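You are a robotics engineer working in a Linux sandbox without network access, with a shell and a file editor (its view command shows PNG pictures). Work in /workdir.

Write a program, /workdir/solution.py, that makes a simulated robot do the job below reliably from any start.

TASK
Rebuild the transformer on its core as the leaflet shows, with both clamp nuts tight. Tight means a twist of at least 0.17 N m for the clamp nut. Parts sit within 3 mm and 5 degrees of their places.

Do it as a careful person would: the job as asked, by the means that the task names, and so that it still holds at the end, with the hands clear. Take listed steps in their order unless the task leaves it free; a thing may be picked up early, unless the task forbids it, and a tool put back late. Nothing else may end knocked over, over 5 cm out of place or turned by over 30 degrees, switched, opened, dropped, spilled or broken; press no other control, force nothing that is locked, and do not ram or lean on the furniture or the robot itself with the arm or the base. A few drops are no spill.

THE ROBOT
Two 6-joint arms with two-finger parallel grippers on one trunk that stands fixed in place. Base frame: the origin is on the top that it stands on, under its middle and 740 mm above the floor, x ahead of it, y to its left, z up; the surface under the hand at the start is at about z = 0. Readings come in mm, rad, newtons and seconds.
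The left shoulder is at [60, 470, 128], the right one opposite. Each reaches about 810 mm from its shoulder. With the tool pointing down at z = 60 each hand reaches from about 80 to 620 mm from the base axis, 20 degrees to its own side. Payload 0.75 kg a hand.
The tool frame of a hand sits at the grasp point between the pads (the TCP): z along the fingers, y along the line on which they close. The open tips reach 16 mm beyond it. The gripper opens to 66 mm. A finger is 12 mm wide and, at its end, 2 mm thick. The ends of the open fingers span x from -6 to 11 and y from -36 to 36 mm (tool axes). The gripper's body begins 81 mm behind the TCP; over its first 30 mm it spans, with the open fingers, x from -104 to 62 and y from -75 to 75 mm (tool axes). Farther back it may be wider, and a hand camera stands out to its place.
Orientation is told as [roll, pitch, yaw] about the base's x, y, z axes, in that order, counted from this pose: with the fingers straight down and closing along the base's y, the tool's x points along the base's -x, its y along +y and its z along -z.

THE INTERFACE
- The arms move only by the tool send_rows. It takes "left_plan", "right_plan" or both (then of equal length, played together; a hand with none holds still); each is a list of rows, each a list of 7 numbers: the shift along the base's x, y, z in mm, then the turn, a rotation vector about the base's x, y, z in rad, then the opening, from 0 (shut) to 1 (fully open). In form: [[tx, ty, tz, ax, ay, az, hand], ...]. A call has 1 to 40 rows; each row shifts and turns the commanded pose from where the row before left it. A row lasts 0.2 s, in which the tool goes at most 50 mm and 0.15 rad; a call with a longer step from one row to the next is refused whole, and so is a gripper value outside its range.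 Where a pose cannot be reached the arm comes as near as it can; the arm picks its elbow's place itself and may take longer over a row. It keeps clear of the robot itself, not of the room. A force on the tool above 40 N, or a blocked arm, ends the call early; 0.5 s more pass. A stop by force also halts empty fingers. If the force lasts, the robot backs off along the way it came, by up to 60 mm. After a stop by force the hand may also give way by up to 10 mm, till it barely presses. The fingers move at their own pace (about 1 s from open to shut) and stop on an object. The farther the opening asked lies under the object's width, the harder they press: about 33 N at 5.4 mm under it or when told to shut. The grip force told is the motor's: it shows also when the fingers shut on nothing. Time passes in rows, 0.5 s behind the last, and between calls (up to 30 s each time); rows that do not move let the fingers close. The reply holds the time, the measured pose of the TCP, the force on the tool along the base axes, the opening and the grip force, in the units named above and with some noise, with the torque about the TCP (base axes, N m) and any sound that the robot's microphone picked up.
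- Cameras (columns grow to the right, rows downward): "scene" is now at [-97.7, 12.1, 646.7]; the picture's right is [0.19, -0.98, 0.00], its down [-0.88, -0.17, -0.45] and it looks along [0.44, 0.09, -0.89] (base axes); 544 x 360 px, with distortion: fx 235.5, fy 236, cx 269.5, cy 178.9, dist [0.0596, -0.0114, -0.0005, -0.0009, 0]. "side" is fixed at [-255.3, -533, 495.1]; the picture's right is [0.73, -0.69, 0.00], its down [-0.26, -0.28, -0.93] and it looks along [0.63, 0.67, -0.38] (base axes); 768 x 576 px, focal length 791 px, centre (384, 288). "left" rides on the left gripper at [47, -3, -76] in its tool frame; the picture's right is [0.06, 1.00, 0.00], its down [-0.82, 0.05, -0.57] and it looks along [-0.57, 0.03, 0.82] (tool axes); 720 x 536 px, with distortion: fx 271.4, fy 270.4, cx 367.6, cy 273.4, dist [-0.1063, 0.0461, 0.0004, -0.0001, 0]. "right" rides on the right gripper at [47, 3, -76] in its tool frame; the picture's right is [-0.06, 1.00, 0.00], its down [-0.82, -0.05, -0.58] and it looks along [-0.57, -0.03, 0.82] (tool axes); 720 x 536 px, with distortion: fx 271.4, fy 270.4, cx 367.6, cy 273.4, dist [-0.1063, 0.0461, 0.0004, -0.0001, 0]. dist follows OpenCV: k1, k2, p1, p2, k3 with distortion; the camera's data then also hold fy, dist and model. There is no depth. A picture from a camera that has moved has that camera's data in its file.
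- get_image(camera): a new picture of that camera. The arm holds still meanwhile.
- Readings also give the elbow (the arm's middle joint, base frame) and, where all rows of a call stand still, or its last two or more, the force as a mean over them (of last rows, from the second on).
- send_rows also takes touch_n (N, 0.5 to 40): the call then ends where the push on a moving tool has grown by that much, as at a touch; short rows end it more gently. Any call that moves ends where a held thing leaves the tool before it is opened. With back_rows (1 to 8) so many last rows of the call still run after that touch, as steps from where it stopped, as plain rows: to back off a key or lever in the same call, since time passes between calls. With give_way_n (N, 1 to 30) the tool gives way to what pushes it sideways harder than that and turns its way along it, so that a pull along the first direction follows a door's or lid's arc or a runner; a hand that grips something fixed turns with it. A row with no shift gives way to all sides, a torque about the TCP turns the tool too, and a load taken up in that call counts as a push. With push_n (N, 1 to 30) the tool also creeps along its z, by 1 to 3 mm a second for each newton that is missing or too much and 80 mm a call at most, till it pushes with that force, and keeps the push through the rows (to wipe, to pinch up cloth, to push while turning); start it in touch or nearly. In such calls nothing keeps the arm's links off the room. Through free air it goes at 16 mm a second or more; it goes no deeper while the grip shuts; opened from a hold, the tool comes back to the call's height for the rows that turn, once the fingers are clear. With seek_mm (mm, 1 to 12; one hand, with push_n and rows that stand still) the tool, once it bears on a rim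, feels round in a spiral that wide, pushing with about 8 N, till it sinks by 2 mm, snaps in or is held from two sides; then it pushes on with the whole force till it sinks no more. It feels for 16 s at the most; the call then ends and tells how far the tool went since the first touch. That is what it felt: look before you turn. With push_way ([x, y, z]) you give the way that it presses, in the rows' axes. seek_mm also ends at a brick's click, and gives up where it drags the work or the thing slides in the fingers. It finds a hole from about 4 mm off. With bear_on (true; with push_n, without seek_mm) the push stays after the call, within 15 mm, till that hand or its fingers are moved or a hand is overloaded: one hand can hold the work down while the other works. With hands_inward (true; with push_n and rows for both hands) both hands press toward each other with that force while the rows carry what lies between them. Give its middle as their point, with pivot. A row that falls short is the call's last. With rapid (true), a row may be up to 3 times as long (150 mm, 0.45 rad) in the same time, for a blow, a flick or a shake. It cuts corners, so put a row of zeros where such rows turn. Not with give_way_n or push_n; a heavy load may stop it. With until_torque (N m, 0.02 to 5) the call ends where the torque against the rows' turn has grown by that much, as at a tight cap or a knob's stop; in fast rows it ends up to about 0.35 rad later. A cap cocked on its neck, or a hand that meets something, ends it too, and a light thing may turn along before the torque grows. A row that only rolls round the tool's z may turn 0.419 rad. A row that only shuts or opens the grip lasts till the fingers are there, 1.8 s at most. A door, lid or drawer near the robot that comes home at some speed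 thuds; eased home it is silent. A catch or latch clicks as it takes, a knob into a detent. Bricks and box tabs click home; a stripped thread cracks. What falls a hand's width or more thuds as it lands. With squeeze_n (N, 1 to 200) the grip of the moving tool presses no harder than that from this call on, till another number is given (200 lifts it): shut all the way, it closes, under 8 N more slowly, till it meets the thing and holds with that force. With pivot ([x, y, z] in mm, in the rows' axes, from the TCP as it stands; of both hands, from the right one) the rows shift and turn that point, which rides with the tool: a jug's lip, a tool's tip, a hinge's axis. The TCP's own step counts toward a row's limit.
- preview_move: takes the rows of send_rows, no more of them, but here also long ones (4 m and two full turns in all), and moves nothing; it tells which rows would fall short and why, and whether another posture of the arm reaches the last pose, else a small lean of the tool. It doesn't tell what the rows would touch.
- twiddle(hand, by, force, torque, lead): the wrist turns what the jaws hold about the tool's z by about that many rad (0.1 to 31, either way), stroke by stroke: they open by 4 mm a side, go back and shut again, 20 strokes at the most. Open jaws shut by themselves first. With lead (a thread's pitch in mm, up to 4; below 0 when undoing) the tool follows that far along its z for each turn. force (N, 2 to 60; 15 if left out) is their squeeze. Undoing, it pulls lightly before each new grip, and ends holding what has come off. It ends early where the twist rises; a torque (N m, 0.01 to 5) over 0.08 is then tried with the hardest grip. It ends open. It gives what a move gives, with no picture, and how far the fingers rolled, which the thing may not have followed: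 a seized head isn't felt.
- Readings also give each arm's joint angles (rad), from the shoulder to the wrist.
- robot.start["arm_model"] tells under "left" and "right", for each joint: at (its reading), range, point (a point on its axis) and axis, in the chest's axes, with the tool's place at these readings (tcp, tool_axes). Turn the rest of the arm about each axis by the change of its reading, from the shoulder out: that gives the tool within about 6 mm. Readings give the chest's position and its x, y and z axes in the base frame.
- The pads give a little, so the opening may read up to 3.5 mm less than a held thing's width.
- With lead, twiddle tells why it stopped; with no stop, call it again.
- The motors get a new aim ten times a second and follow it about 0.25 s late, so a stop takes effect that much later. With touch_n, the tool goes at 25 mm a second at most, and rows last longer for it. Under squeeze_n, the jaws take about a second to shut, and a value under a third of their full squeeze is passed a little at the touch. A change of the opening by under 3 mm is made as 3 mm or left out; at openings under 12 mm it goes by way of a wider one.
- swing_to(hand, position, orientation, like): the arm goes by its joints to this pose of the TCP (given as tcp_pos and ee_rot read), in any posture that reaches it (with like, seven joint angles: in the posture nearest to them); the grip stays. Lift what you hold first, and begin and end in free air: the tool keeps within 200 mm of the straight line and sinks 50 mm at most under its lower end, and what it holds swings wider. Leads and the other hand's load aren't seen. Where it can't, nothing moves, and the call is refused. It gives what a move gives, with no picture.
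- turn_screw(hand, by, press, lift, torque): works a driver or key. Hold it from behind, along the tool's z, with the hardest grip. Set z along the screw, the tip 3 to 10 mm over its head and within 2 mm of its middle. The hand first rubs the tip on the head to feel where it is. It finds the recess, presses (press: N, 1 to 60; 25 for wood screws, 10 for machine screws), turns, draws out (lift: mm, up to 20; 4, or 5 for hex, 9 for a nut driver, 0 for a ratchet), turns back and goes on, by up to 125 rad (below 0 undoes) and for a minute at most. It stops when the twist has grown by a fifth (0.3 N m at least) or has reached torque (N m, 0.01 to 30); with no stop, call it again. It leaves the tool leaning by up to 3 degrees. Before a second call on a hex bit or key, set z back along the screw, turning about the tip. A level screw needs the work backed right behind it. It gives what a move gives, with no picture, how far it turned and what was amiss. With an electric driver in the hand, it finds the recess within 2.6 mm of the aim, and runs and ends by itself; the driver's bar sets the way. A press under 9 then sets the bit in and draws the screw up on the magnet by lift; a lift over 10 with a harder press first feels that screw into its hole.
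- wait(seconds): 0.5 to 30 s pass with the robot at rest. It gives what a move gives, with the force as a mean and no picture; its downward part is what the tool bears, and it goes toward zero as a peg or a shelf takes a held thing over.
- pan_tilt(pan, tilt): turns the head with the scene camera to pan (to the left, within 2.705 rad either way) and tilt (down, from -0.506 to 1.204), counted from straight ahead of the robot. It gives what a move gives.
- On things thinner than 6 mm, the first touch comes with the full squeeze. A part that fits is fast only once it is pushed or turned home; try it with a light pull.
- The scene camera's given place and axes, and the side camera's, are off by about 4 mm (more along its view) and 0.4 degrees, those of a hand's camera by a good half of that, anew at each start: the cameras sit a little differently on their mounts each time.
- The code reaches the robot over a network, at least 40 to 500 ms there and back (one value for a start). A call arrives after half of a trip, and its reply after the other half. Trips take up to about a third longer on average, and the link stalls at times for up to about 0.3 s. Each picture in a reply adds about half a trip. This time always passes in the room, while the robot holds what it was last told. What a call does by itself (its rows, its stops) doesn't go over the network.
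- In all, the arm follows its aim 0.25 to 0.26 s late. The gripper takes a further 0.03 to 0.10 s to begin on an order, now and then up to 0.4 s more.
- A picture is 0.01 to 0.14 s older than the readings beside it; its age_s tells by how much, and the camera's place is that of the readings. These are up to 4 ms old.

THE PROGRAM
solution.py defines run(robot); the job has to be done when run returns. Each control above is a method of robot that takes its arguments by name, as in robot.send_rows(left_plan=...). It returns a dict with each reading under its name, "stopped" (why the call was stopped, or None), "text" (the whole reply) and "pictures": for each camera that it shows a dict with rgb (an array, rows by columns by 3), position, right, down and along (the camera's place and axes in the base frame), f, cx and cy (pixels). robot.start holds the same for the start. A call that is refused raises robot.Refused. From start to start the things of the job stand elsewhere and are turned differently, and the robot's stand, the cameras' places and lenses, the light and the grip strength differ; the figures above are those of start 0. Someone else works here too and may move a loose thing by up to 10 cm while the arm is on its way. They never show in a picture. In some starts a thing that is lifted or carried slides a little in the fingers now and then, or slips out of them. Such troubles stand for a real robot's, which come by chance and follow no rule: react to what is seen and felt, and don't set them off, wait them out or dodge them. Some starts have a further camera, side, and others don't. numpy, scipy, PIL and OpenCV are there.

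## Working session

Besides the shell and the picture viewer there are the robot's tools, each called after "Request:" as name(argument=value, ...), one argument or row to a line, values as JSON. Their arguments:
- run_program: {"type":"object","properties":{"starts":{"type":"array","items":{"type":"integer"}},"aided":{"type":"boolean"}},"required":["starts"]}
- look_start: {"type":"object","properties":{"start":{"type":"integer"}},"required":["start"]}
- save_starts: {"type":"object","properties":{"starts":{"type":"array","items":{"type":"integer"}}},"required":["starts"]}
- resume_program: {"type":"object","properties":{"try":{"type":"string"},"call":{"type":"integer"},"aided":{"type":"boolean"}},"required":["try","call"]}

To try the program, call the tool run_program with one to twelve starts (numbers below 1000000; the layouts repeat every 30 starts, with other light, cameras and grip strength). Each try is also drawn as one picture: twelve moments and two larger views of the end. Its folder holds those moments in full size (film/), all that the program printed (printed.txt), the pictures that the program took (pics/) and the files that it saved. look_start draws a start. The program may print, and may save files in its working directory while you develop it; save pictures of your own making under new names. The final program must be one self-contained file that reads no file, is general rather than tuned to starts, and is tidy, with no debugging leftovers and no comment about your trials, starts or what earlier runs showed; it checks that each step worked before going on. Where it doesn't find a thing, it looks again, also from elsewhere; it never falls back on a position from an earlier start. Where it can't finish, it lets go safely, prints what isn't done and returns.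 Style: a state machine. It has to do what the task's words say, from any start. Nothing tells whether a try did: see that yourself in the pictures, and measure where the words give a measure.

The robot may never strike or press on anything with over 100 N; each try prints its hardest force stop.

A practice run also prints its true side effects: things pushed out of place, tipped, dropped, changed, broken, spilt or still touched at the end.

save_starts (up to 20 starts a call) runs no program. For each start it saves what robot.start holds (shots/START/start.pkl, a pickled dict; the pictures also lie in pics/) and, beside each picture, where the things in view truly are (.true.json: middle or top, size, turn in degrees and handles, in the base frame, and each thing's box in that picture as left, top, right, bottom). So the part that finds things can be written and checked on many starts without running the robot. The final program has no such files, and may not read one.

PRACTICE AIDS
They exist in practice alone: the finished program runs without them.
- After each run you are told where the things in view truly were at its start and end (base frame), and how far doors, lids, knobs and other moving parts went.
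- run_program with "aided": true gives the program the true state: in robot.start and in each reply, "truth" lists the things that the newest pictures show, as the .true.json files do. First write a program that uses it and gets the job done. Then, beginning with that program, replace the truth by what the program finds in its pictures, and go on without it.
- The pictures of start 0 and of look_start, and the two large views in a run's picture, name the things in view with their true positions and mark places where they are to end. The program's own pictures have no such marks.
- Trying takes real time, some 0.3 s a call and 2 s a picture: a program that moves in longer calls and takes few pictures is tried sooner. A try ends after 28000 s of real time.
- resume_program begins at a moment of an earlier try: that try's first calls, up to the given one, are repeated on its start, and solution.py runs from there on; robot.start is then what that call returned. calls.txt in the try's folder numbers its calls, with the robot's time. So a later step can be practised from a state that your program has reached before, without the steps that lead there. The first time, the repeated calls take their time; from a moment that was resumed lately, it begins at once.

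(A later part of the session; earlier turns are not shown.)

```bash
cd /workdir && cat src/h_job.py
```

```text
# ---------------------------------------------------------------- the job

class State(Enum):
    SURVEY = auto()
    SEARCH = auto()
    PLAN = auto()
    CALIBRATE = auto()
    IDENTIFY = auto()
    VERIFY = auto()
    REVIEW = auto()
    TAKE = auto()
    SLIDE = auto()
    PUSH = auto()
    SET_DOWN = auto()
    CARRY = auto()
    ALIGN = auto()
    INSERT = auto()
    RUN_NUT = auto()
    TIGHTEN = auto()
    CHECK = auto()
    RECOVER = auto()
    FINISH = auto()
    END = auto()


TAKEN_ERRORS = (1.5, 0.8, 2, 1, 2.5, 1)     # of a part's place in the fingers: before it has been seen there,
KEPT_ERRORS = (0.4, 0.4, 2, 0.5, 1.5, 0.5)  # since then,
SLID_ERRORS = (4, 0.8, 5, 1, 7, 1)          # and if it has slid
SEATED_ERRORS = (1.5, 1.5, 1.2, 1, 1, 1.5)
ON_STUD_ERRORS = (0.5, 0.5, 3, 0, 0, 0)
SEARCH_PLACES = [(420, 100), (420, -100), (450, 280), (450, -280), (200, 130), (200, -130), (600, 100), (600, -100),
                 (280, 400), (280, -400)]
ENTRY_OFFSETS = [(0, 0), (0, 0), (1, 0), (-1, 0), (0, 1), (0, -1), (0, 0)]
SCAN_TURNS, GOOD_SCAN = (-2.3, -1.2, 0, 1.2, 2.3), 0.07
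UNGUIDED = ("shunt", "yoke")                # nothing keeps these in line on the core
MOST_TROUBLES, MOST_TRIPS, MOST_REVIEWS, MOST_NUT_TRIES = 25, 90, 2, 4
ROLL_LIMIT, PITCH = 2.8, 1.0
PRESSED_FROM, PRESSED_TO = rad(72), rad(17)     # the closing line's angles to the bar with both fingertips on it
BAR_PUSH, PRESSED_TURN = 18, rad(95)
SNUG_TWIST, TIGHT_TWIST, WRIST_FRICTION = 0.145, 0.17, 0.01


def top_of(thing):
    return LEG_TOP if thing.kind == "core" else apply(thing.pose, thing.shape.corners)[:, 2].max()


class Job:
    """The state machine: each state is a method that gives the next state."""

    def __init__(self, robot):
        self.world = World(robot)
        self.planner = Planner(self.world)
        self.state = State.SURVEY
        self.trip = None
        self.core_seen = None               # the core's pose as the working arm last had it
        self.troubles = self.trips = self.reviews = 0
        self.misses = 0                     # times that the part in hand has not gone on
        self.shaken = False                 # by a fall or a drag, since the seated parts were last seen

    def run(self):
        while self.state is not State.END:
            self.advance()
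        self.report()

    def advance(self):
        try:
            self.state = getattr(self, self.state.name.lower())()
        except (Trouble, self.world.robot.Refused) as trouble:
            print(f"{self.state.name}: {trouble}")
            self.troubles += 1
            self.state = State.RECOVER if self.troubles < MOST_TROUBLES + 5 else State.END

    def open_seats(self):
        return [seat for seat in SEATS if all(part.seat != seat for part in self.world.parts)]

    def nuts_on(self):
        return [nut for nut in self.world.nuts if nut.seat]

    # ------------------------------------------------------------ ways through the air

    def travel(self, arm, goal):
        """Up, across and down to a pose, by the lowest way that keeps clear of everything."""
        load = self.world.load(arm)
        cloud, hand = self.world.obstacles([load]), hand_shape(round(max(arm.opening, 66 * arm.grip)))

        def gap(T):
            if not load:
                return hand.clearance(T, cloud)
            held = T @ load.riding
            return min(hand.clearance(T, cloud), load.shape.clearance(held, cloud), load.shape.lowest(held))

        here, routes = arm.tool, []
        levels = ((65, 0), (110, 0), (165, 0), (205, 0), (205, 0.25), (240, 0.25))
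        for z, inward in levels[2 if self.world.missing() else 0:]:
            up, over = (arm.within_reach(at_height(T, max(z, T[2, 3]))) for T in (here, goal))
            drawn = [shifted(T, inward * (arm.chain.shoulder - T[:3, 3]) * (1, 1, 0)) for T in (up, over)]
            corners = [up, *drawn, over] if inward else [up, over]
            routes.append((-min(gap(T) for a, b in zip(corners, corners[1:]) for T in arm.line(a, b, 20)), corners))
            if routes[-1][0] < -20:
                break
        corners = cheapest(routes)[1]
        corners = [T for T, end in zip(corners, [here, *[None] * (len(corners) - 2), goal])
                   if end is None or abs(T[2, 3] - end[2, 3]) > 3]
        arm.move(*corners, goal)
        if norm(arm.tool[:3, 3] - goal[:3, 3]) > 50:
            raise Trouble(f"the {arm.side} hand doesn't get there")

    def make_room(self, arm):
        """Park all arms but this one."""
        for other in self.world.arms:
            goal = tool_pose((330, 0.96 * other.chain.shoulder[1], 230), 0)
            if other is not arm and norm(other.tool[:3, 3] - goal[:3, 3]) > 40:
                self.travel(other, goal)

    def look_from(self, arm, point, back, z, turn=0.0):
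        """Take the hand, turned away from the line to its shoulder, to where it sees a point from so far back."""
        centre = arm.chain.shoulder[:2]
        yaw = math.atan2(*(point[:2] - centre)[::-1]) + turn
        way = point[:2] - back * np.array([math.cos(yaw), math.sin(yaw)]) - centre
        arm.grip = 1.0
        self.make_room(arm)
        goal = tool_pose((*centre + unit(way) * np.clip(norm(way), 220, 525), z), yaw)
        cloud = self.world.obstacles()
        while hand_shape(66).clearance(arm.within_reach(goal), cloud) < 15 and goal[2, 3] < 240:
            goal = shifted(goal, 15 * UP)
        self.travel(arm, goal)
        return arm.view()

    def nearest_arm(self, point):
        return min(self.world.arms, key=lambda arm: norm(point[:2] - arm.chain.shoulder[:2]))

    # ------------------------------------------------------------ finding and planning

    def survey(self):
        self.make_room(None)
        self.world.survey_from_head()
        return State.PLAN

    def search_places(self, thing):
        """Where it hasn't been looked for yet: its last place, the other things, then all over the table."""
        world, nearness = self.world, lambda place: norm(place - thing.last_seen)
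        ends = apply(world.core.pose, [(-STUD_X, 0, 0), (STUD_X, 0, 0)])[:, :2] if world.core.found else ()
        places = [thing.last_seen, *sorted([*ends, *(part.pose[:2, 3] for part in world.lying())], key=nearness),
                  *sorted(np.array(SEARCH_PLACES), key=nearness)]
        return [place for place in places if all(norm(place - done) > 60 for done in thing.searched)]

    def search(self):
        """Look for a missing thing with a hand's camera at one more place."""
        thing = next(filter(self.search_places, self.world.missing()))
        place = self.search_places(thing)[0]
        thing.searched.append(place)
        if not (thing.doubts and thing.kind != "core" and self.scan_for(thing, place)):
            arm = self.nearest_arm(place)
            self.world.survey_from_hand(arm, self.look_from(arm, place, 70, 200))
        return State.PLAN

    def identify(self):
        """See which way up a part has fallen."""
        part = next(part for part in self.world.lying() if part.fallen)
        part.lose()
        if not self.scan_for(part, part.pose[:2, 3]):
            raise Trouble(f"the {part.kind} can't be made out")
        return State.PLAN

    def scan_for(self, part, place):
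        """Look at a place from all sides for a missing part, however it may lie. Gives True if it is found."""
        world, arm, core = self.world, self.nearest_arm(place), self.world.core
        surpluses = [world.surplus(arm, self.look_from(arm, place, 60, 150, turn), place) for turn in SCAN_TURNS]
        merit, lie, T = scan(surpluses, part.kind, place, world.bodies([world.leaflet]))
        seats = self.open_seats()
        for seat in seats if core.found else ():
            if seat.kind == seats[0].kind == part.kind and norm(core.pose[:2, 3] - place) < SCAN_REACH:
                guess = (lie, T) if merit > GOOD_SCAN else (part.kind, self.in_seat(surpluses, part, seat))
                if self.adopt(part, seat, *guess):
                    return True
        if merit > GOOD_SCAN:
            part.lay((*T[:2, 3], yaw_of(T)), (1.5, 1.5, 0.04), arm.index, arm.camera_twists)
            part.lie, part.fallen, self.shaken = lie, False, True
            if abs(apply(T, part.shape.corners) - part.shape.corners)[:, 2].max() > 3:
                part.rest = inverse(part.pose) @ T
        return part.found

    def in_seat(self, surpluses, part, seat):
        """The pose of a part that has dropped into its seat, where its edges merge with the core's; else None."""
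        heights = seat.z + np.arange(0, THREAD_LENGTH + 1 if part.kind == "nut" else 1, 2)
        score, T = max((agreement(surpluses, SHAPES[part.kind], self.world.core.pose @ pose((seat.x, 0, z)),
                                  SEATED_ERRORS) for z in heights), key=first)
        return T if score > 0.38 else None

    def adopt(self, part, seat, lie, T):
        """Count a fallen part as fitted if it lies in this seat. Gives True if so."""
        if T is None or lie != part.kind or lean_of(T) > rad(8):
            return False
        part.carrier, part.riding = self.world.core, inverse(self.world.core.pose) @ T
        if self.judge(part, seat):
            part.lie, part.found, part.fallen = lie, True, False
        else:
            part.carrier = None
        return part.found

    def verify(self):
        """See that the topmost parts are still in line."""
        seated = [part for part in self.world.parts if part.seat]
        for part in seated:
            if part.kind in UNGUIDED and all(part.riding[2, 3] > other.riding[2, 3] - 5 for other in seated):
                for _, arm, grasp in self.planner.takes(part, choice=fitting_grasps(part.kind))[:1]:
                    self.make_room(arm)
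                    arm.grip = 1.0
                    self.travel(arm, shifted(part.pose @ grasp.pose, 55 * UP))
                    self.locate(arm, part)
                    self.judge(part, part.seat)
        self.shaken = False
        return State.PLAN

    def review(self):
        """No trip can be made: look afresh for what is missing, astray or needed next."""
        self.reviews += 1
        needed = [seat.kind for seat in self.open_seats()[:1]]
        for thing in self.world.loose():
            if not thing.found or thing.is_stray or thing.kind in needed:
                thing.lose(fallen=True)
        return State.SURVEY if self.reviews <= MOST_REVIEWS else State.FINISH

    def plan(self):
        world, seats = self.world, self.open_seats()
        slack = [nut for nut in sorted(self.nuts_on(), key=lambda nut: (not nut.is_high, nut.tries))
                 if (nut.is_high if seats else not nut.tight) and nut.tries < MOST_NUT_TRIES]
        if self.trip and world.load(self.trip.arm):
            arm, part, grasp = self.trip[1:4]
            relay = self.planner.relay(part, arm, takes=[(0, arm, grasp)])
            self.trip = relay or self.trip
            return State.SET_DOWN if relay and self.troubles <= MOST_TROUBLES else State.FINISH
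        if self.troubles >= MOST_TROUBLES or self.trips >= MOST_TRIPS or not (seats or slack):
            return State.FINISH
        if any(map(self.search_places, world.missing())):
            return State.SEARCH
        if not world.core.found:
            return State.REVIEW
        if not all(arm.calibrated for arm in world.arms):
            return State.CALIBRATE
        if any(part.fallen for part in world.lying()):
            return State.IDENTIFY
        if self.shaken and not world.strays():
            return State.VERIFY
        self.trip, self.trips, self.misses = self.planner.choose(seats, slack), self.trips + 1, 0
        return State.TAKE if self.trip else State.REVIEW

    def calibrate(self):
        """Look at a large thing with the wrist turned this way and that, to learn an arm's errors."""
        world = self.world
        arm = [arm for arm in world.arms if not arm.calibrated][-1]
        marks = world.marks()
        marks.sort(key=lambda t: max(norm((t.pose[:3, 3] - arm.chain.shoulder)[:2]), 500) - 170 * (t is world.core))
        good = 0
        for back, z, turn in ((50, 180, 0), (30, 165, 1.5), (30, 165, -1.5), (130, 165, 0)):
            view = self.look_from(arm, marks[0].pose[:3, 3], back, z, turn)
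            near = [mark for mark in marks if norm(mark.pose[:2, 3] - arm.tool[:2, 3]) < 200][:2]
            good += any([world.sight(arm, view, mark) is not None for mark in near])
        if good < 3:
            marks[0].lose()
            raise Trouble(f"the {marks[0].kind} isn't where it was")
        arm.calibrated = True
        return State.PLAN

    # ------------------------------------------------------------ taking and bringing nearer

    def locate(self, arm, thing, errors=SEATED_ERRORS, view=None):
        """A close look at a thing that rests on the table or on the core."""
        world, view = self.world, view or arm.view()
        if thing is world.core:
            seen = self.core_seen = world.sight_core(arm, view)
        elif thing.carrier:
            expected = self.locate(arm, world.core, view=view) @ thing.riding
            seen = world.sight_near(arm, view, thing, expected, freedoms(expected, errors))
            if seen is not None:
                thing.riding = inverse(self.core_seen) @ seen
        else:
            seen = world.sight(arm, view, thing)
        if seen is None:
            thing.lose()
            raise Trouble(f"the {thing.kind} isn't where it was")
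        return seen

    def pinch(self, arm, thing, goal, point, tolerance):
        """Bring the open fingers to their goal round a thing, and shut them."""
        arm.nudge(goal, point, tolerance, 1.1)
        if norm(apply(goal, point) - apply(arm.tool, point)) > 4 or not arm.close(self.trip.grasp.width):
            if not thing.carrier:
                thing.lose(fallen=True)
            raise Trouble(f"the fingers don't get hold of the {thing.kind}")

    def take(self):
        _, arm, thing, grasp, _, seat, sliding = self.trip
        self.make_room(arm)
        planned = thing.pose
        above = top_of(thing) - apply(planned @ grasp.pose, (0, 0, TIP))[2]
        over = lambda T, z: backed(T @ grasp.pose, z)
        arm.grip = grasp.opening / 66
        self.travel(arm, over(planned, above + 50))
        glimpsed = self.locate(arm, thing)
        change = difference(glimpsed, planned)
        was_inspected, thing.inspected = thing.inspected, True
        if not was_inspected and (norm(change[:2]) > 6 or abs(change[5]) > 0.2):
            return State.PLAN
        arm.move(over(glimpsed, above + 10))
        seen = self.locate(arm, thing)
        if norm(difference(seen, glimpsed)[:2]) > 3.5:
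            thing.stir(10)
            raise Trouble(f"the {thing.kind} has moved")
        for _ in range(3):
            arm.move(over(seen, above + 4))
            if norm(apply(arm.tool, PAD)[:2] - apply(over(seen, above + 4), PAD)[:2]) < 2:
                break
        arm.move(over(seen, 3))
        thing.stir()
        self.pinch(arm, thing, over(seen, 0), PAD, 0.6 if seat else 1.2)
        thing.doubts = 0
        for part in self.world.strays():
            if part.askew and part is not thing and thing.shape.clearance(thing.pose, part.cloud) < 6:
                part.lose(fallen=True)
        if sliding:
            return State.SLIDE if grasp.width else State.PUSH
        thing.carrier, thing.riding, thing.inspected = arm, inverse(grasp.pose), False
        if thing.seat:
            return State.RUN_NUT
        return State.CARRY if seat else State.SET_DOWN

    def leave(self, arm, thing, T):
        """Let go of a thing that stands on the table at about this pose. A tipped one falls over."""
        arm.relax()
        thing.lay((*T[:2, 3], yaw_of(T)), (2.5, 2.5, 0.05), arm.index[:6], arm.camera_twists[:6])
        thing.inspected = True
        if T[2, 2] < 0.9:
            arm.open(self.trip.grasp.width + 7)
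            arm.move(arm.tool @ pose((0, 0, -30)), pace=8)
            thing.lose(fallen=True)
        else:
            arm.open(self.trip.grasp.opening)
        arm.move(shifted(arm.tool, (top_of(thing) + 15) * UP))

    def slide(self):
        """Drag a thing that is too heavy to be lifted where it stands."""
        arm, thing, grasp, target = self.trip[1:5]
        goal = at_height(target @ grasp.pose, arm.tool[2, 3])
        thing.found, self.shaken = False, True
        for _ in range(10):
            error = difference(goal, arm.tool)
            if norm(error[:2]) < 5 and abs(error[5]) < 0.07:
                break
            arm.move(goal, pace=8)
        self.leave(arm, thing, arm.tool @ inverse(grasp.pose))
        self.locate(arm, thing)
        return State.PLAN

    def push(self):
        """Push a part to where the fingers can get round it."""
        arm, part, _, target = self.trip[1:5]
        goal = shifted(arm.tool, (target - part.pose)[:3, 3] * (1, 1, 0))
        part.lose(fallen=True)
        arm.move(goal, pace=5)
        arm.relax()
        arm.move(shifted(arm.tool, 60 * UP))
        return State.SURVEY

    def set_down(self):
        arm, part, target = self.trip.arm, self.trip.thing, self.trip.target
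        over = lambda z: shifted(target, z * UP) @ inverse(part.riding)
        height = lambda: part.shape.lowest(part.pose)
        self.travel(arm, over(30))
        self.look_in_hand(arm, arm.view())
        arm.move(over(12))
        arm.move(over(2))
        arm.sink(lambda: height() + 1.5)
        if height() > 6:
            self.look_in_hand(arm, arm.view())
        if height() > 6:
            raise Trouble(f"the {part.kind} doesn't get down to the table")
        self.leave(arm, part, part.pose)
        return State.PLAN if part.found else State.SURVEY

    # ------------------------------------------------------------ fitting

    def look_in_hand(self, arm, view):
        """See how the part sits in the fingers. It has slid only if that fits clearly better, and never upward."""
        part = self.world.load(arm)
        fit, slid = (self.world.fit_near(arm, view, part, part.pose, freedoms(arm.tool @ pose(PAD), errors))
                     for errors in (KEPT_ERRORS if part.inspected else TAKEN_ERRORS, SLID_ERRORS))
        if slid.score > max(fit.score + 0.1, 0.55) and slid.pose[2, 3] < part.pose[2, 3] + 1:
            fit = slid
        if fit.score > 0.45:
            part.riding, part.inspected = inverse(arm.tool) @ fit.pose, True

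    def look_at_work(self, arm):
        """The core and the part in the hand, from one picture."""
        view = arm.view()
        self.locate(arm, self.world.core, view=view)
        self.look_in_hand(arm, view)

    def on_core(self, part):
        return inverse(self.core_seen) @ part.pose

    def over_seat(self, z):
        """The tool's pose that holds the part in line with its seat, with its underside at this height."""
        return self.core_seen @ at_height(self.trip.target, z) @ inverse(self.trip.thing.riding)

    def carry(self):
        _, arm, part, grasp, _, seat, _ = self.trip
        fitting = self.planner.fitting(arm, inverse(part.riding), grasp.opening, seat, self.world.obstacles([part]))
        if not fitting:
            raise Trouble(f"the {part.kind} can't be brought over its seat")
        self.trip = self.trip._replace(target=fitting[1])
        self.core_seen = self.world.core.pose
        self.travel(arm, self.over_seat(max(seat.entry + 26, STUD_TOP + 14)))
        self.look_at_work(arm)
        arm.move(self.over_seat(seat.entry + 14))
        return State.ALIGN

    def centre(self, tolerance, offset=(0, 0)):
        """Bring the part in line with its seat, at whatever height it is."""
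        arm, part = self.trip.arm, self.trip.thing
        goal = shifted(self.over_seat(self.on_core(part)[2, 3]), self.core_seen[:3, :2] @ offset)
        arm.nudge(goal, part.riding[:3, 3], tolerance, math.inf, 8)

    def align(self):
        arm, part, seat = self.trip.arm, self.trip.thing, self.trip.seat
        self.look_at_work(arm)
        arm.move(self.over_seat(seat.entry + 7))
        arm.nudge(self.over_seat(seat.entry + 4), part.riding[:3, 3], 0.6)
        self.look_at_work(arm)
        return State.INSERT

    def insert(self):
        arm, part, seat = self.trip.arm, self.trip.thing, self.trip.seat
        height = lambda: self.on_core(part)[2, 3]
        self.world.core.stir()
        arm.sink(lambda: height() - max(seat.entry - 3.5, seat.z + 0.3),
                 lambda: height() > seat.entry + 0.8 and self.centre(0.4, ENTRY_OFFSETS[self.misses]))
        if part.kind == "nut":
            self.look_at_work(arm)
            if self.judge(part, seat):
                part.gap = THREAD_LENGTH
                return State.RUN_NUT
        if part.kind == "nut" or height() > max(seat.entry - 2.5, seat.z + 2):
            self.misses += 1
            if self.misses == len(ENTRY_OFFSETS):
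                raise Trouble(f"the {part.kind} doesn't go on")
            print(f"the {part.kind} rests on the rim")
            arm.relax()
            arm.move(shifted(arm.tool, (seat.entry + 9 - height()) * UP))
            return State.ALIGN
        for _ in range(10):
            if height() < seat.z + 2:
                break
            arm.move(self.over_seat(max(height() - 10, seat.z)))
        arm.sink(lambda: height() - seat.z - 0.3)
        if height() > seat.z + 3:
            self.look_at_work(arm)
        if height() > seat.z + 3:
            raise Trouble(f"the {part.kind} sticks {height() - seat.z:.0f} mm over its seat")
        arm.relax()
        if part.kind in UNGUIDED:
            self.centre(0.6)
        return self.let_go(self.trip.target)

    def let_go(self, riding):
        arm, part, grasp = self.trip[1:4]
        part.carrier, part.riding = self.world.core, riding
        self.world.core.stir()
        arm.open(grasp.opening)
        arm.move(at_height(arm.tool, riding[2, 3] + TIP + 45))
        return State.CHECK

    def judge(self, part, seat):
        """Count a part as seated if it lies well within what is allowed; a nut has only to be on its stud."""
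        T = part.riding if part.carrier is self.world.core else self.on_core(part)
        offset, height, turn = norm(T[:2, 3] - (seat.x, 0)), T[2, 3] - seat.z, wrap(yaw_of(T), math.pi)
        if part.kind == "nut":
            seated = offset < 1.5 and T[2, 3] < STUD_TOP - 1.2
        else:
            seated = offset < 2.1 and abs(height) < 2.4 and math.hypot(turn, lean_of(T)) < rad(4)
        part.seat = seat if seated else None
        if seated and part.carrier is self.world.core:
            part.riding = flat_pose(*T[:2, 3], yaw_of(T), T[2, 3] if part.kind == "nut" else seat.z)
        return seated

    def check(self):
        """See that the part lies in its seat; one that doesn't will be taken up again."""
        arm, part, seat = self.trip.arm, self.trip.thing, self.trip.seat
        if part.seat:
            self.locate_nut(arm, part)
            part.tight &= not part.is_high
        else:
            self.locate(arm, part)
        if not self.judge(part, seat):
            raise Trouble(f"the {part.kind} doesn't lie in its seat")
        return State.PLAN

    # ------------------------------------------------------------ the nuts

    def locate_nut(self, arm, nut):
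        """The turns tell a nut's height better than the camera does, unless it hasn't followed them."""
        nut.carrier, nut.riding = self.world.core, nut.on_stud
        seen = self.locate(arm, nut, ON_STUD_ERRORS)
        rise = nut.riding[2, 3] - nut.on_stud[2, 3]
        nut.gap += rise - np.clip(rise, -1.6, 1.6)
        return seen

    def regrip(self, arm, nut, roll, tips):
        """Let go of the nut, roll the wrist above it, and take it again with the fingertips so far over the bar."""
        def around(T, z):
            upright = tool_pose((0, 0, 0), yaw_of(arm.tool @ pose(axes=DOWN)))
            return shifted(upright, T[:3, 3] + z * UP - apply(upright, GRIP_POINT))

        rolled = arm.rolled + roll
        arm.relax()
        self.world.core.stir(2)
        arm.open(44)
        arm.move(around(self.core_seen @ nut.on_stud, 18))
        arm.roll(rolled - arm.rolled)
        seen = self.locate_nut(arm, nut)
        arm.move(around(seen, tips + 2.5))
        self.pinch(arm, nut, around(seen, tips), GRIP_POINT, 0.5)
        nut.carrier, nut.riding = arm, inverse(arm.tool) @ seen

    def run_nut(self):
        """Turn the nut down stroke by stroke till just short of the bar, which one nut alone would cock."""
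        arm, nut = self.trip.arm, self.trip.thing
        nut.tries += 1
        for _ in range(12):
            left, room, start = (nut.gap - 0.2) * 2 * math.pi / PITCH, ROLL_LIMIT - arm.rolled, arm.rolled
            stopped = min(room, left) > 0.1 and arm.roll(min(room, left), until_torque=0.1)
            nut.gap -= (arm.rolled - start) * PITCH / (2 * math.pi)
            if nut.gap < 2 and (stopped or left < room):
                arm.relax()
                alone = any(other.is_high for other in self.world.nuts if other is not nut)
                return self.let_go(nut.on_stud) if alone else State.TIGHTEN
            self.regrip(arm, nut, -ROLL_LIMIT - arm.rolled, 3.3)
        raise Trouble("the nut doesn't run down")

    def is_centred(self, arm, nut):
        """Where the pads slip on a nut, the hand wanders off its middle."""
        return abs(apply(inverse(arm.tool), (self.core_seen @ nut.on_stud)[:3, 3])[0] - GRIP_POINT[0]) < 2.5

    def turn_to(self, arm, nut, twist):
        """Turn the nut on in short strokes till it has resisted three of them with this twist."""
        resisted = 0
        for stroke in range(50):
            if stroke == 0 or arm.rolled > ROLL_LIMIT - 0.2 or not self.is_centred(arm, nut):
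                self.regrip(arm, nut, -1.5 - arm.rolled, 3.3)
            arm.roll(0.2, pace=0.1, rest=4)
            resisted += arm.twist - WRIST_FRICTION > twist
            if resisted == 3:
                return
        raise Trouble(f"the nut doesn't hold {twist} N m")

    def turn_pressed(self, arm, nut):
        """Turn the nut on while the fingertips hold the bar down and so take the load off it. Gives the angle."""
        closing = yaw_of(inverse(self.core_seen) @ arm.tool) + QUARTER
        self.regrip(arm, nut, wrap(closing - PRESSED_FROM + arm.rolled, QUARTER) - arm.rolled, 0.8)
        arm.press(BAR_PUSH)
        start = arm.rolled
        for _ in range(5):
            if self.is_centred(arm, nut):
                arm.roll((PRESSED_FROM - PRESSED_TO) / 5, pace=0.1, rest=3)
        return arm.rolled - start

    def tighten(self):
        """A weak grip barely gives the twist that is asked for, so some pressed strokes add to it."""
        arm, nut = self.trip.arm, self.trip.thing
        self.turn_to(arm, nut, SNUG_TWIST)
        turned = 0
        for _ in range(4):
            if turned < PRESSED_TURN:
                turned += self.turn_pressed(arm, nut)
        self.turn_to(arm, nut, TIGHT_TWIST)
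        nut.tight, nut.gap = True, 0.0
        arm.relax()
        return self.let_go(nut.on_stud)

    # ------------------------------------------------------------ troubles and the end

    def recover(self):
        """Take the hands straight up. A part that is still held goes along, but for a nut on its stud."""
        for arm in self.world.arms:
            part = self.world.load(arm)
            if part and part.seat:
                part.carrier, part.riding = self.world.core, part.on_stud
            elif part and not arm.width:
                part.lose(fallen=True)
                for thing in self.world.loose():
                    thing.stir(4 * (norm(thing.pose[:2, 3] - part.last_seen) < 150))
            if arm.tool[2, 3] < 170:
                arm.relax()
                if not self.world.load(arm):
                    arm.open(min(66, max(arm.opening + 6, self.trip.grasp.opening if self.trip else 0)))
                arm.move(at_height(arm.tool, 190))
        self.world.core.stir()
        return State.SURVEY

    def finish(self):
        """Lower whatever is still held till it rests, let go, and take the hands clear."""
        for arm in self.world.arms:
            part = self.world.load(arm)
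            if part:
                with suppress(Trouble):
                    arm.sink(lambda: part.shape.lowest(part.pose) + 1.5)
                self.leave(arm, part, part.pose)
        self.make_room(None)
        return State.END

    def report(self):
        undone = [f"the {seat.kind} isn't fitted" for seat in self.open_seats()]
        undone += ["a nut isn't tight" for nut in self.nuts_on() if not nut.tight]
        print("Not done: " + "; ".join(undone) if undone else "Done: all parts are seated and both nuts are tight.")


def run(robot):
    Job(robot).run()
```

```bash
cd /workdir && cat src/f_world.py src/c_zscan.py
```

```text
# ---------------------------------------------------------------- what is known of the table

KINDS = ("leaflet", "core", "bare winding", "taped winding", "yoke", "clamp bar", "shunt", "shunt")
THREAD_LENGTH = 6.0                         # from where a nut takes hold of its stud down to the bar
HEAD_ERRORS = (4, 4, 6, 0.4, 0.4, 0.4)
ASKEW_ERRORS = (0.7, 0.7, 0.7, 1.5, 1.5, 1.5)
GOOD_FIT = {"core": 0.45, "bare winding": 0.4, "taped winding": 0.4, "yoke": 0.27, "clamp bar": 0.42,
            "shunt": 0.33, "nut": 0.3}


class Thing:
    """A thing lies on the table or askew on other things, or it rides on a carrier: a hand or the core."""

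    def __init__(self, kind, belief):
        self.kind, self.belief = kind, belief
        self.lie = kind                     # the name of its shape as it lies now
        self.index = belief.add(np.array([400, 0, 0]), np.ones(3))
        self.rest = np.eye(4)               # its height and tilt
        self.found = False
        self.doubts = 0                     # times in a row that it was not where it was looked for
        self.inspected = False              # seen from close by where it lies now
        self.fallen = False                 # it isn't known which side is up
        self.last_seen, self.searched = self.belief.mean[self.index[:2]], []
        self.carrier, self.riding = None, None
        self.seat = None

    @property
    def shape(self):
        return SHAPES[self.lie]

    @property
    def pose(self):
        if self.carrier is None:
            return flat_pose(*self.belief.mean[self.index]) @ self.rest
        return (self.carrier.tool if isinstance(self.carrier, Arm) else self.carrier.pose) @ self.riding

    @property
    def cloud(self):
        return apply(self.pose, self.shape.cloud)

    @property
    def askew(self):
        return self.found and self.carrier is None and (self.rest != np.eye(4)).any()

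    @property
    def is_stray(self):
        """It has to be laid flat or turned over before it can be fitted."""
        return self.askew or self.lie != self.kind

    def lay(self, place, sigmas, source, twists, ray=UP):
        """It lies flat at this place, as told by a camera or a hand whose errors move it by these twists."""
        shifts = twists[:, :3] + np.cross(twists[:, 3:], (*place[:2], 0))
        shifts -= np.outer(shifts[:, 2], ray / ray[2])
        self.belief.derive(self.index, place, sigmas, source, np.c_[shifts[:, :2], twists[:, 5]].T)
        self.found, self.inspected, self.carrier, self.rest = True, False, None, np.eye(4)

    def stir(self, size=1.0):
        """It may have been pushed a little."""
        self.belief.loosen(self.index, size * np.array([0.6, 0.6, 0.01]))

    def lose(self, fallen=False):
        """It isn't where it was thought to be. Unless that was a mere guess, the search begins there."""
        T = self.pose
        if fallen or self.inspected or self.doubts == 0:
            self.last_seen, self.searched = T[:2, 3], []
        self.doubts += 1
        self.fallen |= self.kind != "core" and (fallen or self.is_stray or self.doubts > 1)
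        self.belief.reset(self.index, (*T[:2, 3], yaw_of(T)), np.ones(3))
        self.found, self.inspected, self.carrier, self.seat = False, False, None, None


class Nut(Thing):
    def __init__(self, belief):
        super().__init__("nut", belief)
        self.gap = THREAD_LENGTH            # how far it still has to go down its stud
        self.tight = False
        self.tries = 0

    @property
    def on_stud(self):
        """Its pose on the core."""
        return pose((self.seat.x, 0, self.seat.z + self.gap))

    @property
    def is_high(self):
        return self.gap > 0.7


class World:
    """The arms and the things, kept up to date from the pictures."""

    def __init__(self, robot):
        self.robot, self.belief = robot, Belief()
        self.arms = [Arm(robot, side, self.belief) for side in ("left", "right")]
        self.head = self.belief.add(np.zeros(6), np.ones(6))
        self.stand = stand_shape([arm.chain.shoulder for arm in self.arms])
        self.leaflet, self.core, *self.parts = (Thing(kind, self.belief) for kind in KINDS)
        self.nuts = [Nut(self.belief), Nut(self.belief)]
        self.parts += self.nuts
        for arm in self.arms:
            self.sight_fingers(arm, View(robot.start["pictures"][arm.side]))

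    def bodies(self, without=()):
        things = (self.leaflet, self.core, *self.parts)
        placed = [thing for thing in things if thing.found and (thing.carrier is not self.core or self.core.found)]
        return [(thing.shape, thing.pose) for thing in placed if thing not in without]

    def obstacles(self, without=()):
        return np.vstack([self.stand.cloud, *(apply(T, shape.cloud) for shape, T in self.bodies(without))])

    def loose(self):
        return [thing for thing in (self.core, *self.parts) if thing.carrier is None]

    def missing(self):
        return [thing for thing in self.loose() if not thing.found]

    def lying(self):
        return [part for part in self.parts if part.found and part.carrier is None]

    def strays(self):
        return [part for part in self.lying() if part.is_stray]

    def marks(self):
        """The things that are large and steady enough to tell an arm's errors."""
        return [thing for thing in self.loose() if thing.found and thing.kind not in ("shunt", "nut")
                and not (thing.is_stray or thing.fallen)]

    def riders(self, carrier):
        return [part for part in self.parts if part.carrier is carrier]

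    def load(self, arm):
        return next(iter(self.riders(arm)), None)

    def survey_from_head(self):
        view = View(self.robot.get_image(camera="scene")["pictures"]["scene"])
        twists = freedoms(view.camera, HEAD_ERRORS)
        view.camera = screw(self.belief.mean[self.head] @ twists) @ view.camera
        T = find_leaflet(view)
        self.leaflet.lay((*T[:2, 3], yaw_of(T)), (4, 4, 0.02), self.head, twists, T[:3, 3] - view.camera[:3, 3])
        sought = [thing for thing in self.missing() if thing.doubts < 3]
        sought += [part for part in self.lying() if not part.is_stray]
        self.survey(view, sought, self.head, twists, [], (0.6, 0.6, 0.6, 0.6))

    def survey_from_hand(self, arm, view):
        fingers = (finger_shape(arm.opening), arm.tool)
        self.survey(view, self.missing(), arm.index, arm.camera_twists, [fingers], (0.7, 0.7, 0.7, 0.85))

    def survey(self, view, sought, source, twists, hands, least_scores):
        """Look for things over the whole view; those still near their known places are left as they are."""
        bodies = [(self.stand, np.eye(4)), *hands, *self.bodies(sought)]
        places = Survey(view, bodies).find([thing.kind for thing in sought], least_scores)
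        gap = lambda thing, place: norm(thing.pose[:2, 3] - place[1:3]) if thing.found else 500
        pairs = [(thing, place) for thing in sought for place in places if place[0] == thing.kind]
        while pairs:
            thing, place = min(pairs, key=lambda pair: gap(*pair))
            pairs = [pair for pair in pairs if pair[0] is not thing and pair[1] is not place]
            if gap(thing, place) > 12:
                thing.lay(place[1:4], (3, 3, 0.08), source, twists, (*place[1:3], 0) - view.camera[:3, 3])

    def sight_fingers(self, arm, view):
        """The fingers in the hand's own picture tell how its camera is mounted."""
        view.camera = arm.camera
        index, twists = arm.index[6:], -arm.camera_twists[6:]
        free = self.belief.spread(index, twists, freedoms(view.camera, (0.3, 0.3, 0.3, 0.05, 0.05, 0.05)))
        fit = search(view, finger_edges(), arm.tool, free)
        if fit.score > 0.6:
            self.belief.update(index, twists, free, fit)

    def screens(self, arm, without):
        """The bodies that may hide a thing from a hand's camera."""
        near = [(shape, T) for shape, T in self.bodies(without) if norm(T[:2, 3] - arm.tool[:2, 3]) < 300]
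        return [(finger_shape(arm.opening), arm.tool), *near]

    def sight(self, arm, view, thing, least=None):
        """Fit a thing that stands on the table. Gives its pose as this arm has it here, or None."""
        T = thing.pose
        index = np.r_[arm.index, thing.index]
        twists = np.vstack([-arm.camera_twists, freedoms(pose(T[:3, 3]), (1, 1, 0, 0, 0, math.degrees(1)))])
        noise = np.vstack([freedoms(view.camera, PICTURE_NOISE), thing.askew * freedoms(T, ASKEW_ERRORS)])
        free = self.belief.spread(index, twists, noise)
        riders = self.riders(thing)
        screens, attached = self.screens(arm, [thing, *riders]), [(part.shape, part.riding) for part in riders]
        fit = search(view, thing.shape, T, free, screens, attached)
        if thing.kind in WINDINGS and not (thing.inspected or thing.is_stray):
            turned = search(view, thing.shape, T @ flat_pose(0, 0, math.pi / 2), free, screens)
            if turned.score > fit.score:
                fit = turned
                self.belief.mean[thing.index[2]] += math.pi / 2
        if fit.score < (least or GOOD_FIT[thing.kind]) or fit.count < 25:
            return None
        seen = inverse(view.camera) @ fit.pose
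        self.belief.update(index, twists, free, fit)
        view.camera = arm.camera
        return view.camera @ seen

    def sight_core(self, arm, view):
        """Like sight; a poor fit is tried again with room for a push."""
        seen = self.sight(arm, view, self.core, 0.6)
        if seen is None:
            self.core.stir(8)
            seen = self.sight(arm, view, self.core)
        return seen

    def fit_near(self, arm, view, part, T, free):
        return search(view, part.shape, T, free, self.screens(arm, [part]))

    def sight_near(self, arm, view, part, T, free, least=None):
        """Fit a part that is off the table near this pose. Gives its pose, or None."""
        fit = self.fit_near(arm, view, part, T, free)
        return fit.pose if fit.score > (least or GOOD_FIT[part.kind]) and fit.count > 15 else None

    def surplus(self, arm, view, place):
        """What a view shows beyond the known things; the mark nearest to a place first settles the camera's pose."""
        for mark in sorted(self.marks(), key=lambda mark: norm(mark.pose[:2, 3] - place))[:1]:
            self.sight(arm, view, mark)
        view.distances = None
        return Surplus(view, self.screens(arm, []))


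# ---------------------------------------------------------------- finding a part that may lie in any way

SCAN_REACH, CLOSE_REACH, SCAN_BLURS = 120, 8, (5, 3, 1.5)


class Surplus:
    """The edges in a view that the known bodies don't account for; the first body is the fingers."""

    def __init__(self, view, bodies):
        self.view, self.bodies = view, bodies
        pixels = np.stack(np.meshgrid(*(np.arange(0, n, 4) + 1.5 for n in view.size)), -1)
        depth = cast(bodies, view.camera[:3, 3], view.rays(pixels.reshape(-1, 2)))[0]
        self.depth = depth.reshape(pixels.shape[:2])
        known = np.zeros(view.rgb.shape[:2], np.uint8)
        for body in bodies[1:]:
            outline = Outline(view, *body, [other for other in bodies if other is not body])
            strokes = outline.pixels[:, None] + outline.along[:, None] * [[-3], [3]]
            cv2.polylines(known, np.int32(np.rint(strokes)), False, 1, 3)
        distances = edge_distances(view, known == 0).reshape(4, 8, *known.shape).min(0)
        self.matches = {}                   # by blur and direction: how much nearer to an edge than is usual there
        for blur in SCAN_BLURS:
            nearness = 1 / (1 + (distances / blur) ** 2)
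            self.matches[blur] = np.float16([near - cv2.blur(near, (int(10 + 6 * blur),) * 2) for near in nearness])

    def rate(self, edges, turns, places, blur):
        """For each pose, how well the view bears out those of these edge points that it should show."""
        view, eye, back = self.view, self.view.camera[:3, 3], turns.transpose(0, 2, 1)
        points = edges[:, :3] @ back + places[:, None]
        pixels = view.project(points)
        along = view.project(points + edges[:, 3:6] @ back) - pixels
        way = np.rint(np.arctan2(along[..., 0], -along[..., 1]) * 8 / math.pi).astype(int) % 8
        u, r = np.clip(np.rint(pixels), 0, view.size - 1).astype(int).transpose(2, 0, 1)
        sight = edges[:, :3] - (eye - places)[:, None] @ turns
        facing = np.minimum((sight * edges[:, 6:9]).sum(2), (sight * edges[:, 9:12]).sum(2)) < 0
        shown = facing & view.inside(pixels) & (norm(sight, axis=2) < self.depth[r // 4, u // 4] + 5)
        return (self.matches[blur][way, r, u] * shown).mean(1, float)


def resting_poses(shape, place, reach, bodies, random, count=3000):
    """Batches of turns and middles of a shape that is put down at random round a place and left to tip over."""
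    cells = np.stack(np.meshgrid(*[np.arange(-reach - 90, reach + 91, 2)] * 2, indexing="ij"), -1)
    eye = np.array([*place, 1e4])
    rays = unit(np.c_[cells.reshape(-1, 2), np.full(cells.size // 2, -eye[2])])
    relief = np.maximum(eye[2] + cast(bodies, eye, rays)[0] * rays[:, 2], 0).reshape(cells.shape[:2])
    points = random.permutation(shape.creases)[:90, :3] - shape.middle

    def height(turns, offsets):
        turned = points @ turns.transpose(0, 2, 1)
        i, j = np.rint((turned[..., :2] + offsets[:, None] - cells[0, 0]) / 2).astype(int).transpose(2, 0, 1)
        return (relief[i, j] - turned[..., 2]).max(1)

    for offsets in random.uniform(-reach, reach, (reach // 8, count, 2)):
        turns = Rotation.from_quat(random.normal(size=(count, 4))).as_matrix()
        heights = height(turns, offsets)
        for step in np.geomspace(0.7, 0.04, 20):
            tipped = Rotation.from_rotvec(random.normal(size=(count, 3)) * (step, step, 0)).as_matrix() @ turns
            lower = height(tipped, offsets)
            turns[lower < heights] = tipped[lower < heights]
            heights = np.minimum(heights, lower)
        yield turns, np.c_[offsets + place, heights]


def nearest_lie(kind, T):
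    """For a pose of a kind's first lie, the lie and pose that tell of the same body with the least tilt."""
    shape = SHAPES[next(iter(LIES[kind]))]
    alike = np.outer(np.arange(72), UP * math.pi / 36) if kind == "nut" else [LEVEL, *np.eye(3) * math.pi]
    poses = [T @ pose(shape.middle, rotation(turn)) @ pose(-shape.middle) for turn in alike]
    return max(((lie, P @ inverse(shape.tipped(turn))) for lie, turn in LIES[kind].items() for P in poses),
               key=lambda option: option[1][2, 2])


def best_rest(surpluses, kind, place, reach, bodies):
    """(merit, lie, pose) for the way of resting round a place that the views bear out best."""
    shape, random = SHAPES[next(iter(LIES[kind]))], np.random.default_rng(len(bodies))
    creases = random.permutation(shape.creases) - np.r_[shape.middle, np.zeros(10)]
    levers = norm(np.cross(np.eye(3)[:, None], creases[:, :3]), axis=2).max(1)

    def rate(turns, places, blur, count=90):
        return np.mean([surplus.rate(creases[:count], turns, places, blur) for surplus in surpluses], 0)

    blurs = SCAN_BLURS[reach == CLOSE_REACH:]
    batches = [(*batch, rate(*batch, blurs[0], 40)) for batch in resting_poses(shape, place, reach, bodies, random)]
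    turns, places, ratings = map(np.concatenate, zip(*batches))
    for blur, count in zip(blurs, (600, 100, 24)):
        best = np.argsort(-ratings)[:count]
        turns, places = turns[best], places[best]
        ratings = rate(turns, places, blur)
        for step in blur * np.geomspace(0.6, 0.15, 3000 // count + 10):
            moves = step * random.normal(size=(count, 6))
            tried = turns @ Rotation.from_rotvec(moves[:, 3:] / levers).as_matrix(), places + moves[:, :3]
            rated = rate(*tried, blur)
            better = rated > ratings
            turns[better], places[better], ratings[better] = tried[0][better], tried[1][better], rated[better]
    found = []
    for k in np.argsort(-ratings)[:6]:
        lie, T = nearest_lie(kind, pose(places[k], turns[k]) @ pose(-shape.middle))
        score, T = agreement(surpluses, SHAPES[lie], T)
        found.append((ratings[k] * score, lie, T))
    return max(found, key=first)


def scan(surpluses, kind, place, bodies):
    """Like best_rest: first far and wide, then once more close to what was found."""
    _, lie, T = wide = best_rest(surpluses, kind, place, SCAN_REACH, bodies)
    return max(wide, best_rest(surpluses, kind, apply(T, SHAPES[lie].middle)[:2], CLOSE_REACH, bodies), key=first)


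def agreement(surpluses, shape, T, errors=(0.6, 0.6, 0.6, 1, 1, 1)):
    """The mean score and the mean pose of a shape's fits, near this pose, to all views."""
    free = freedoms(T, errors)
    fits = [Fit(surplus.view, shape, T, free, surplus.bodies, spans=(4, 2.5)) for surplus in surpluses]
    weights = np.array([fit.score * fit.count for fit in fits])
    amounts = np.average([fit.amounts for fit in fits], 0, weights + 1e-6)
    return weights.sum() / (sum(fit.count for fit in fits) + 20), screw(amounts @ free) @ T
```

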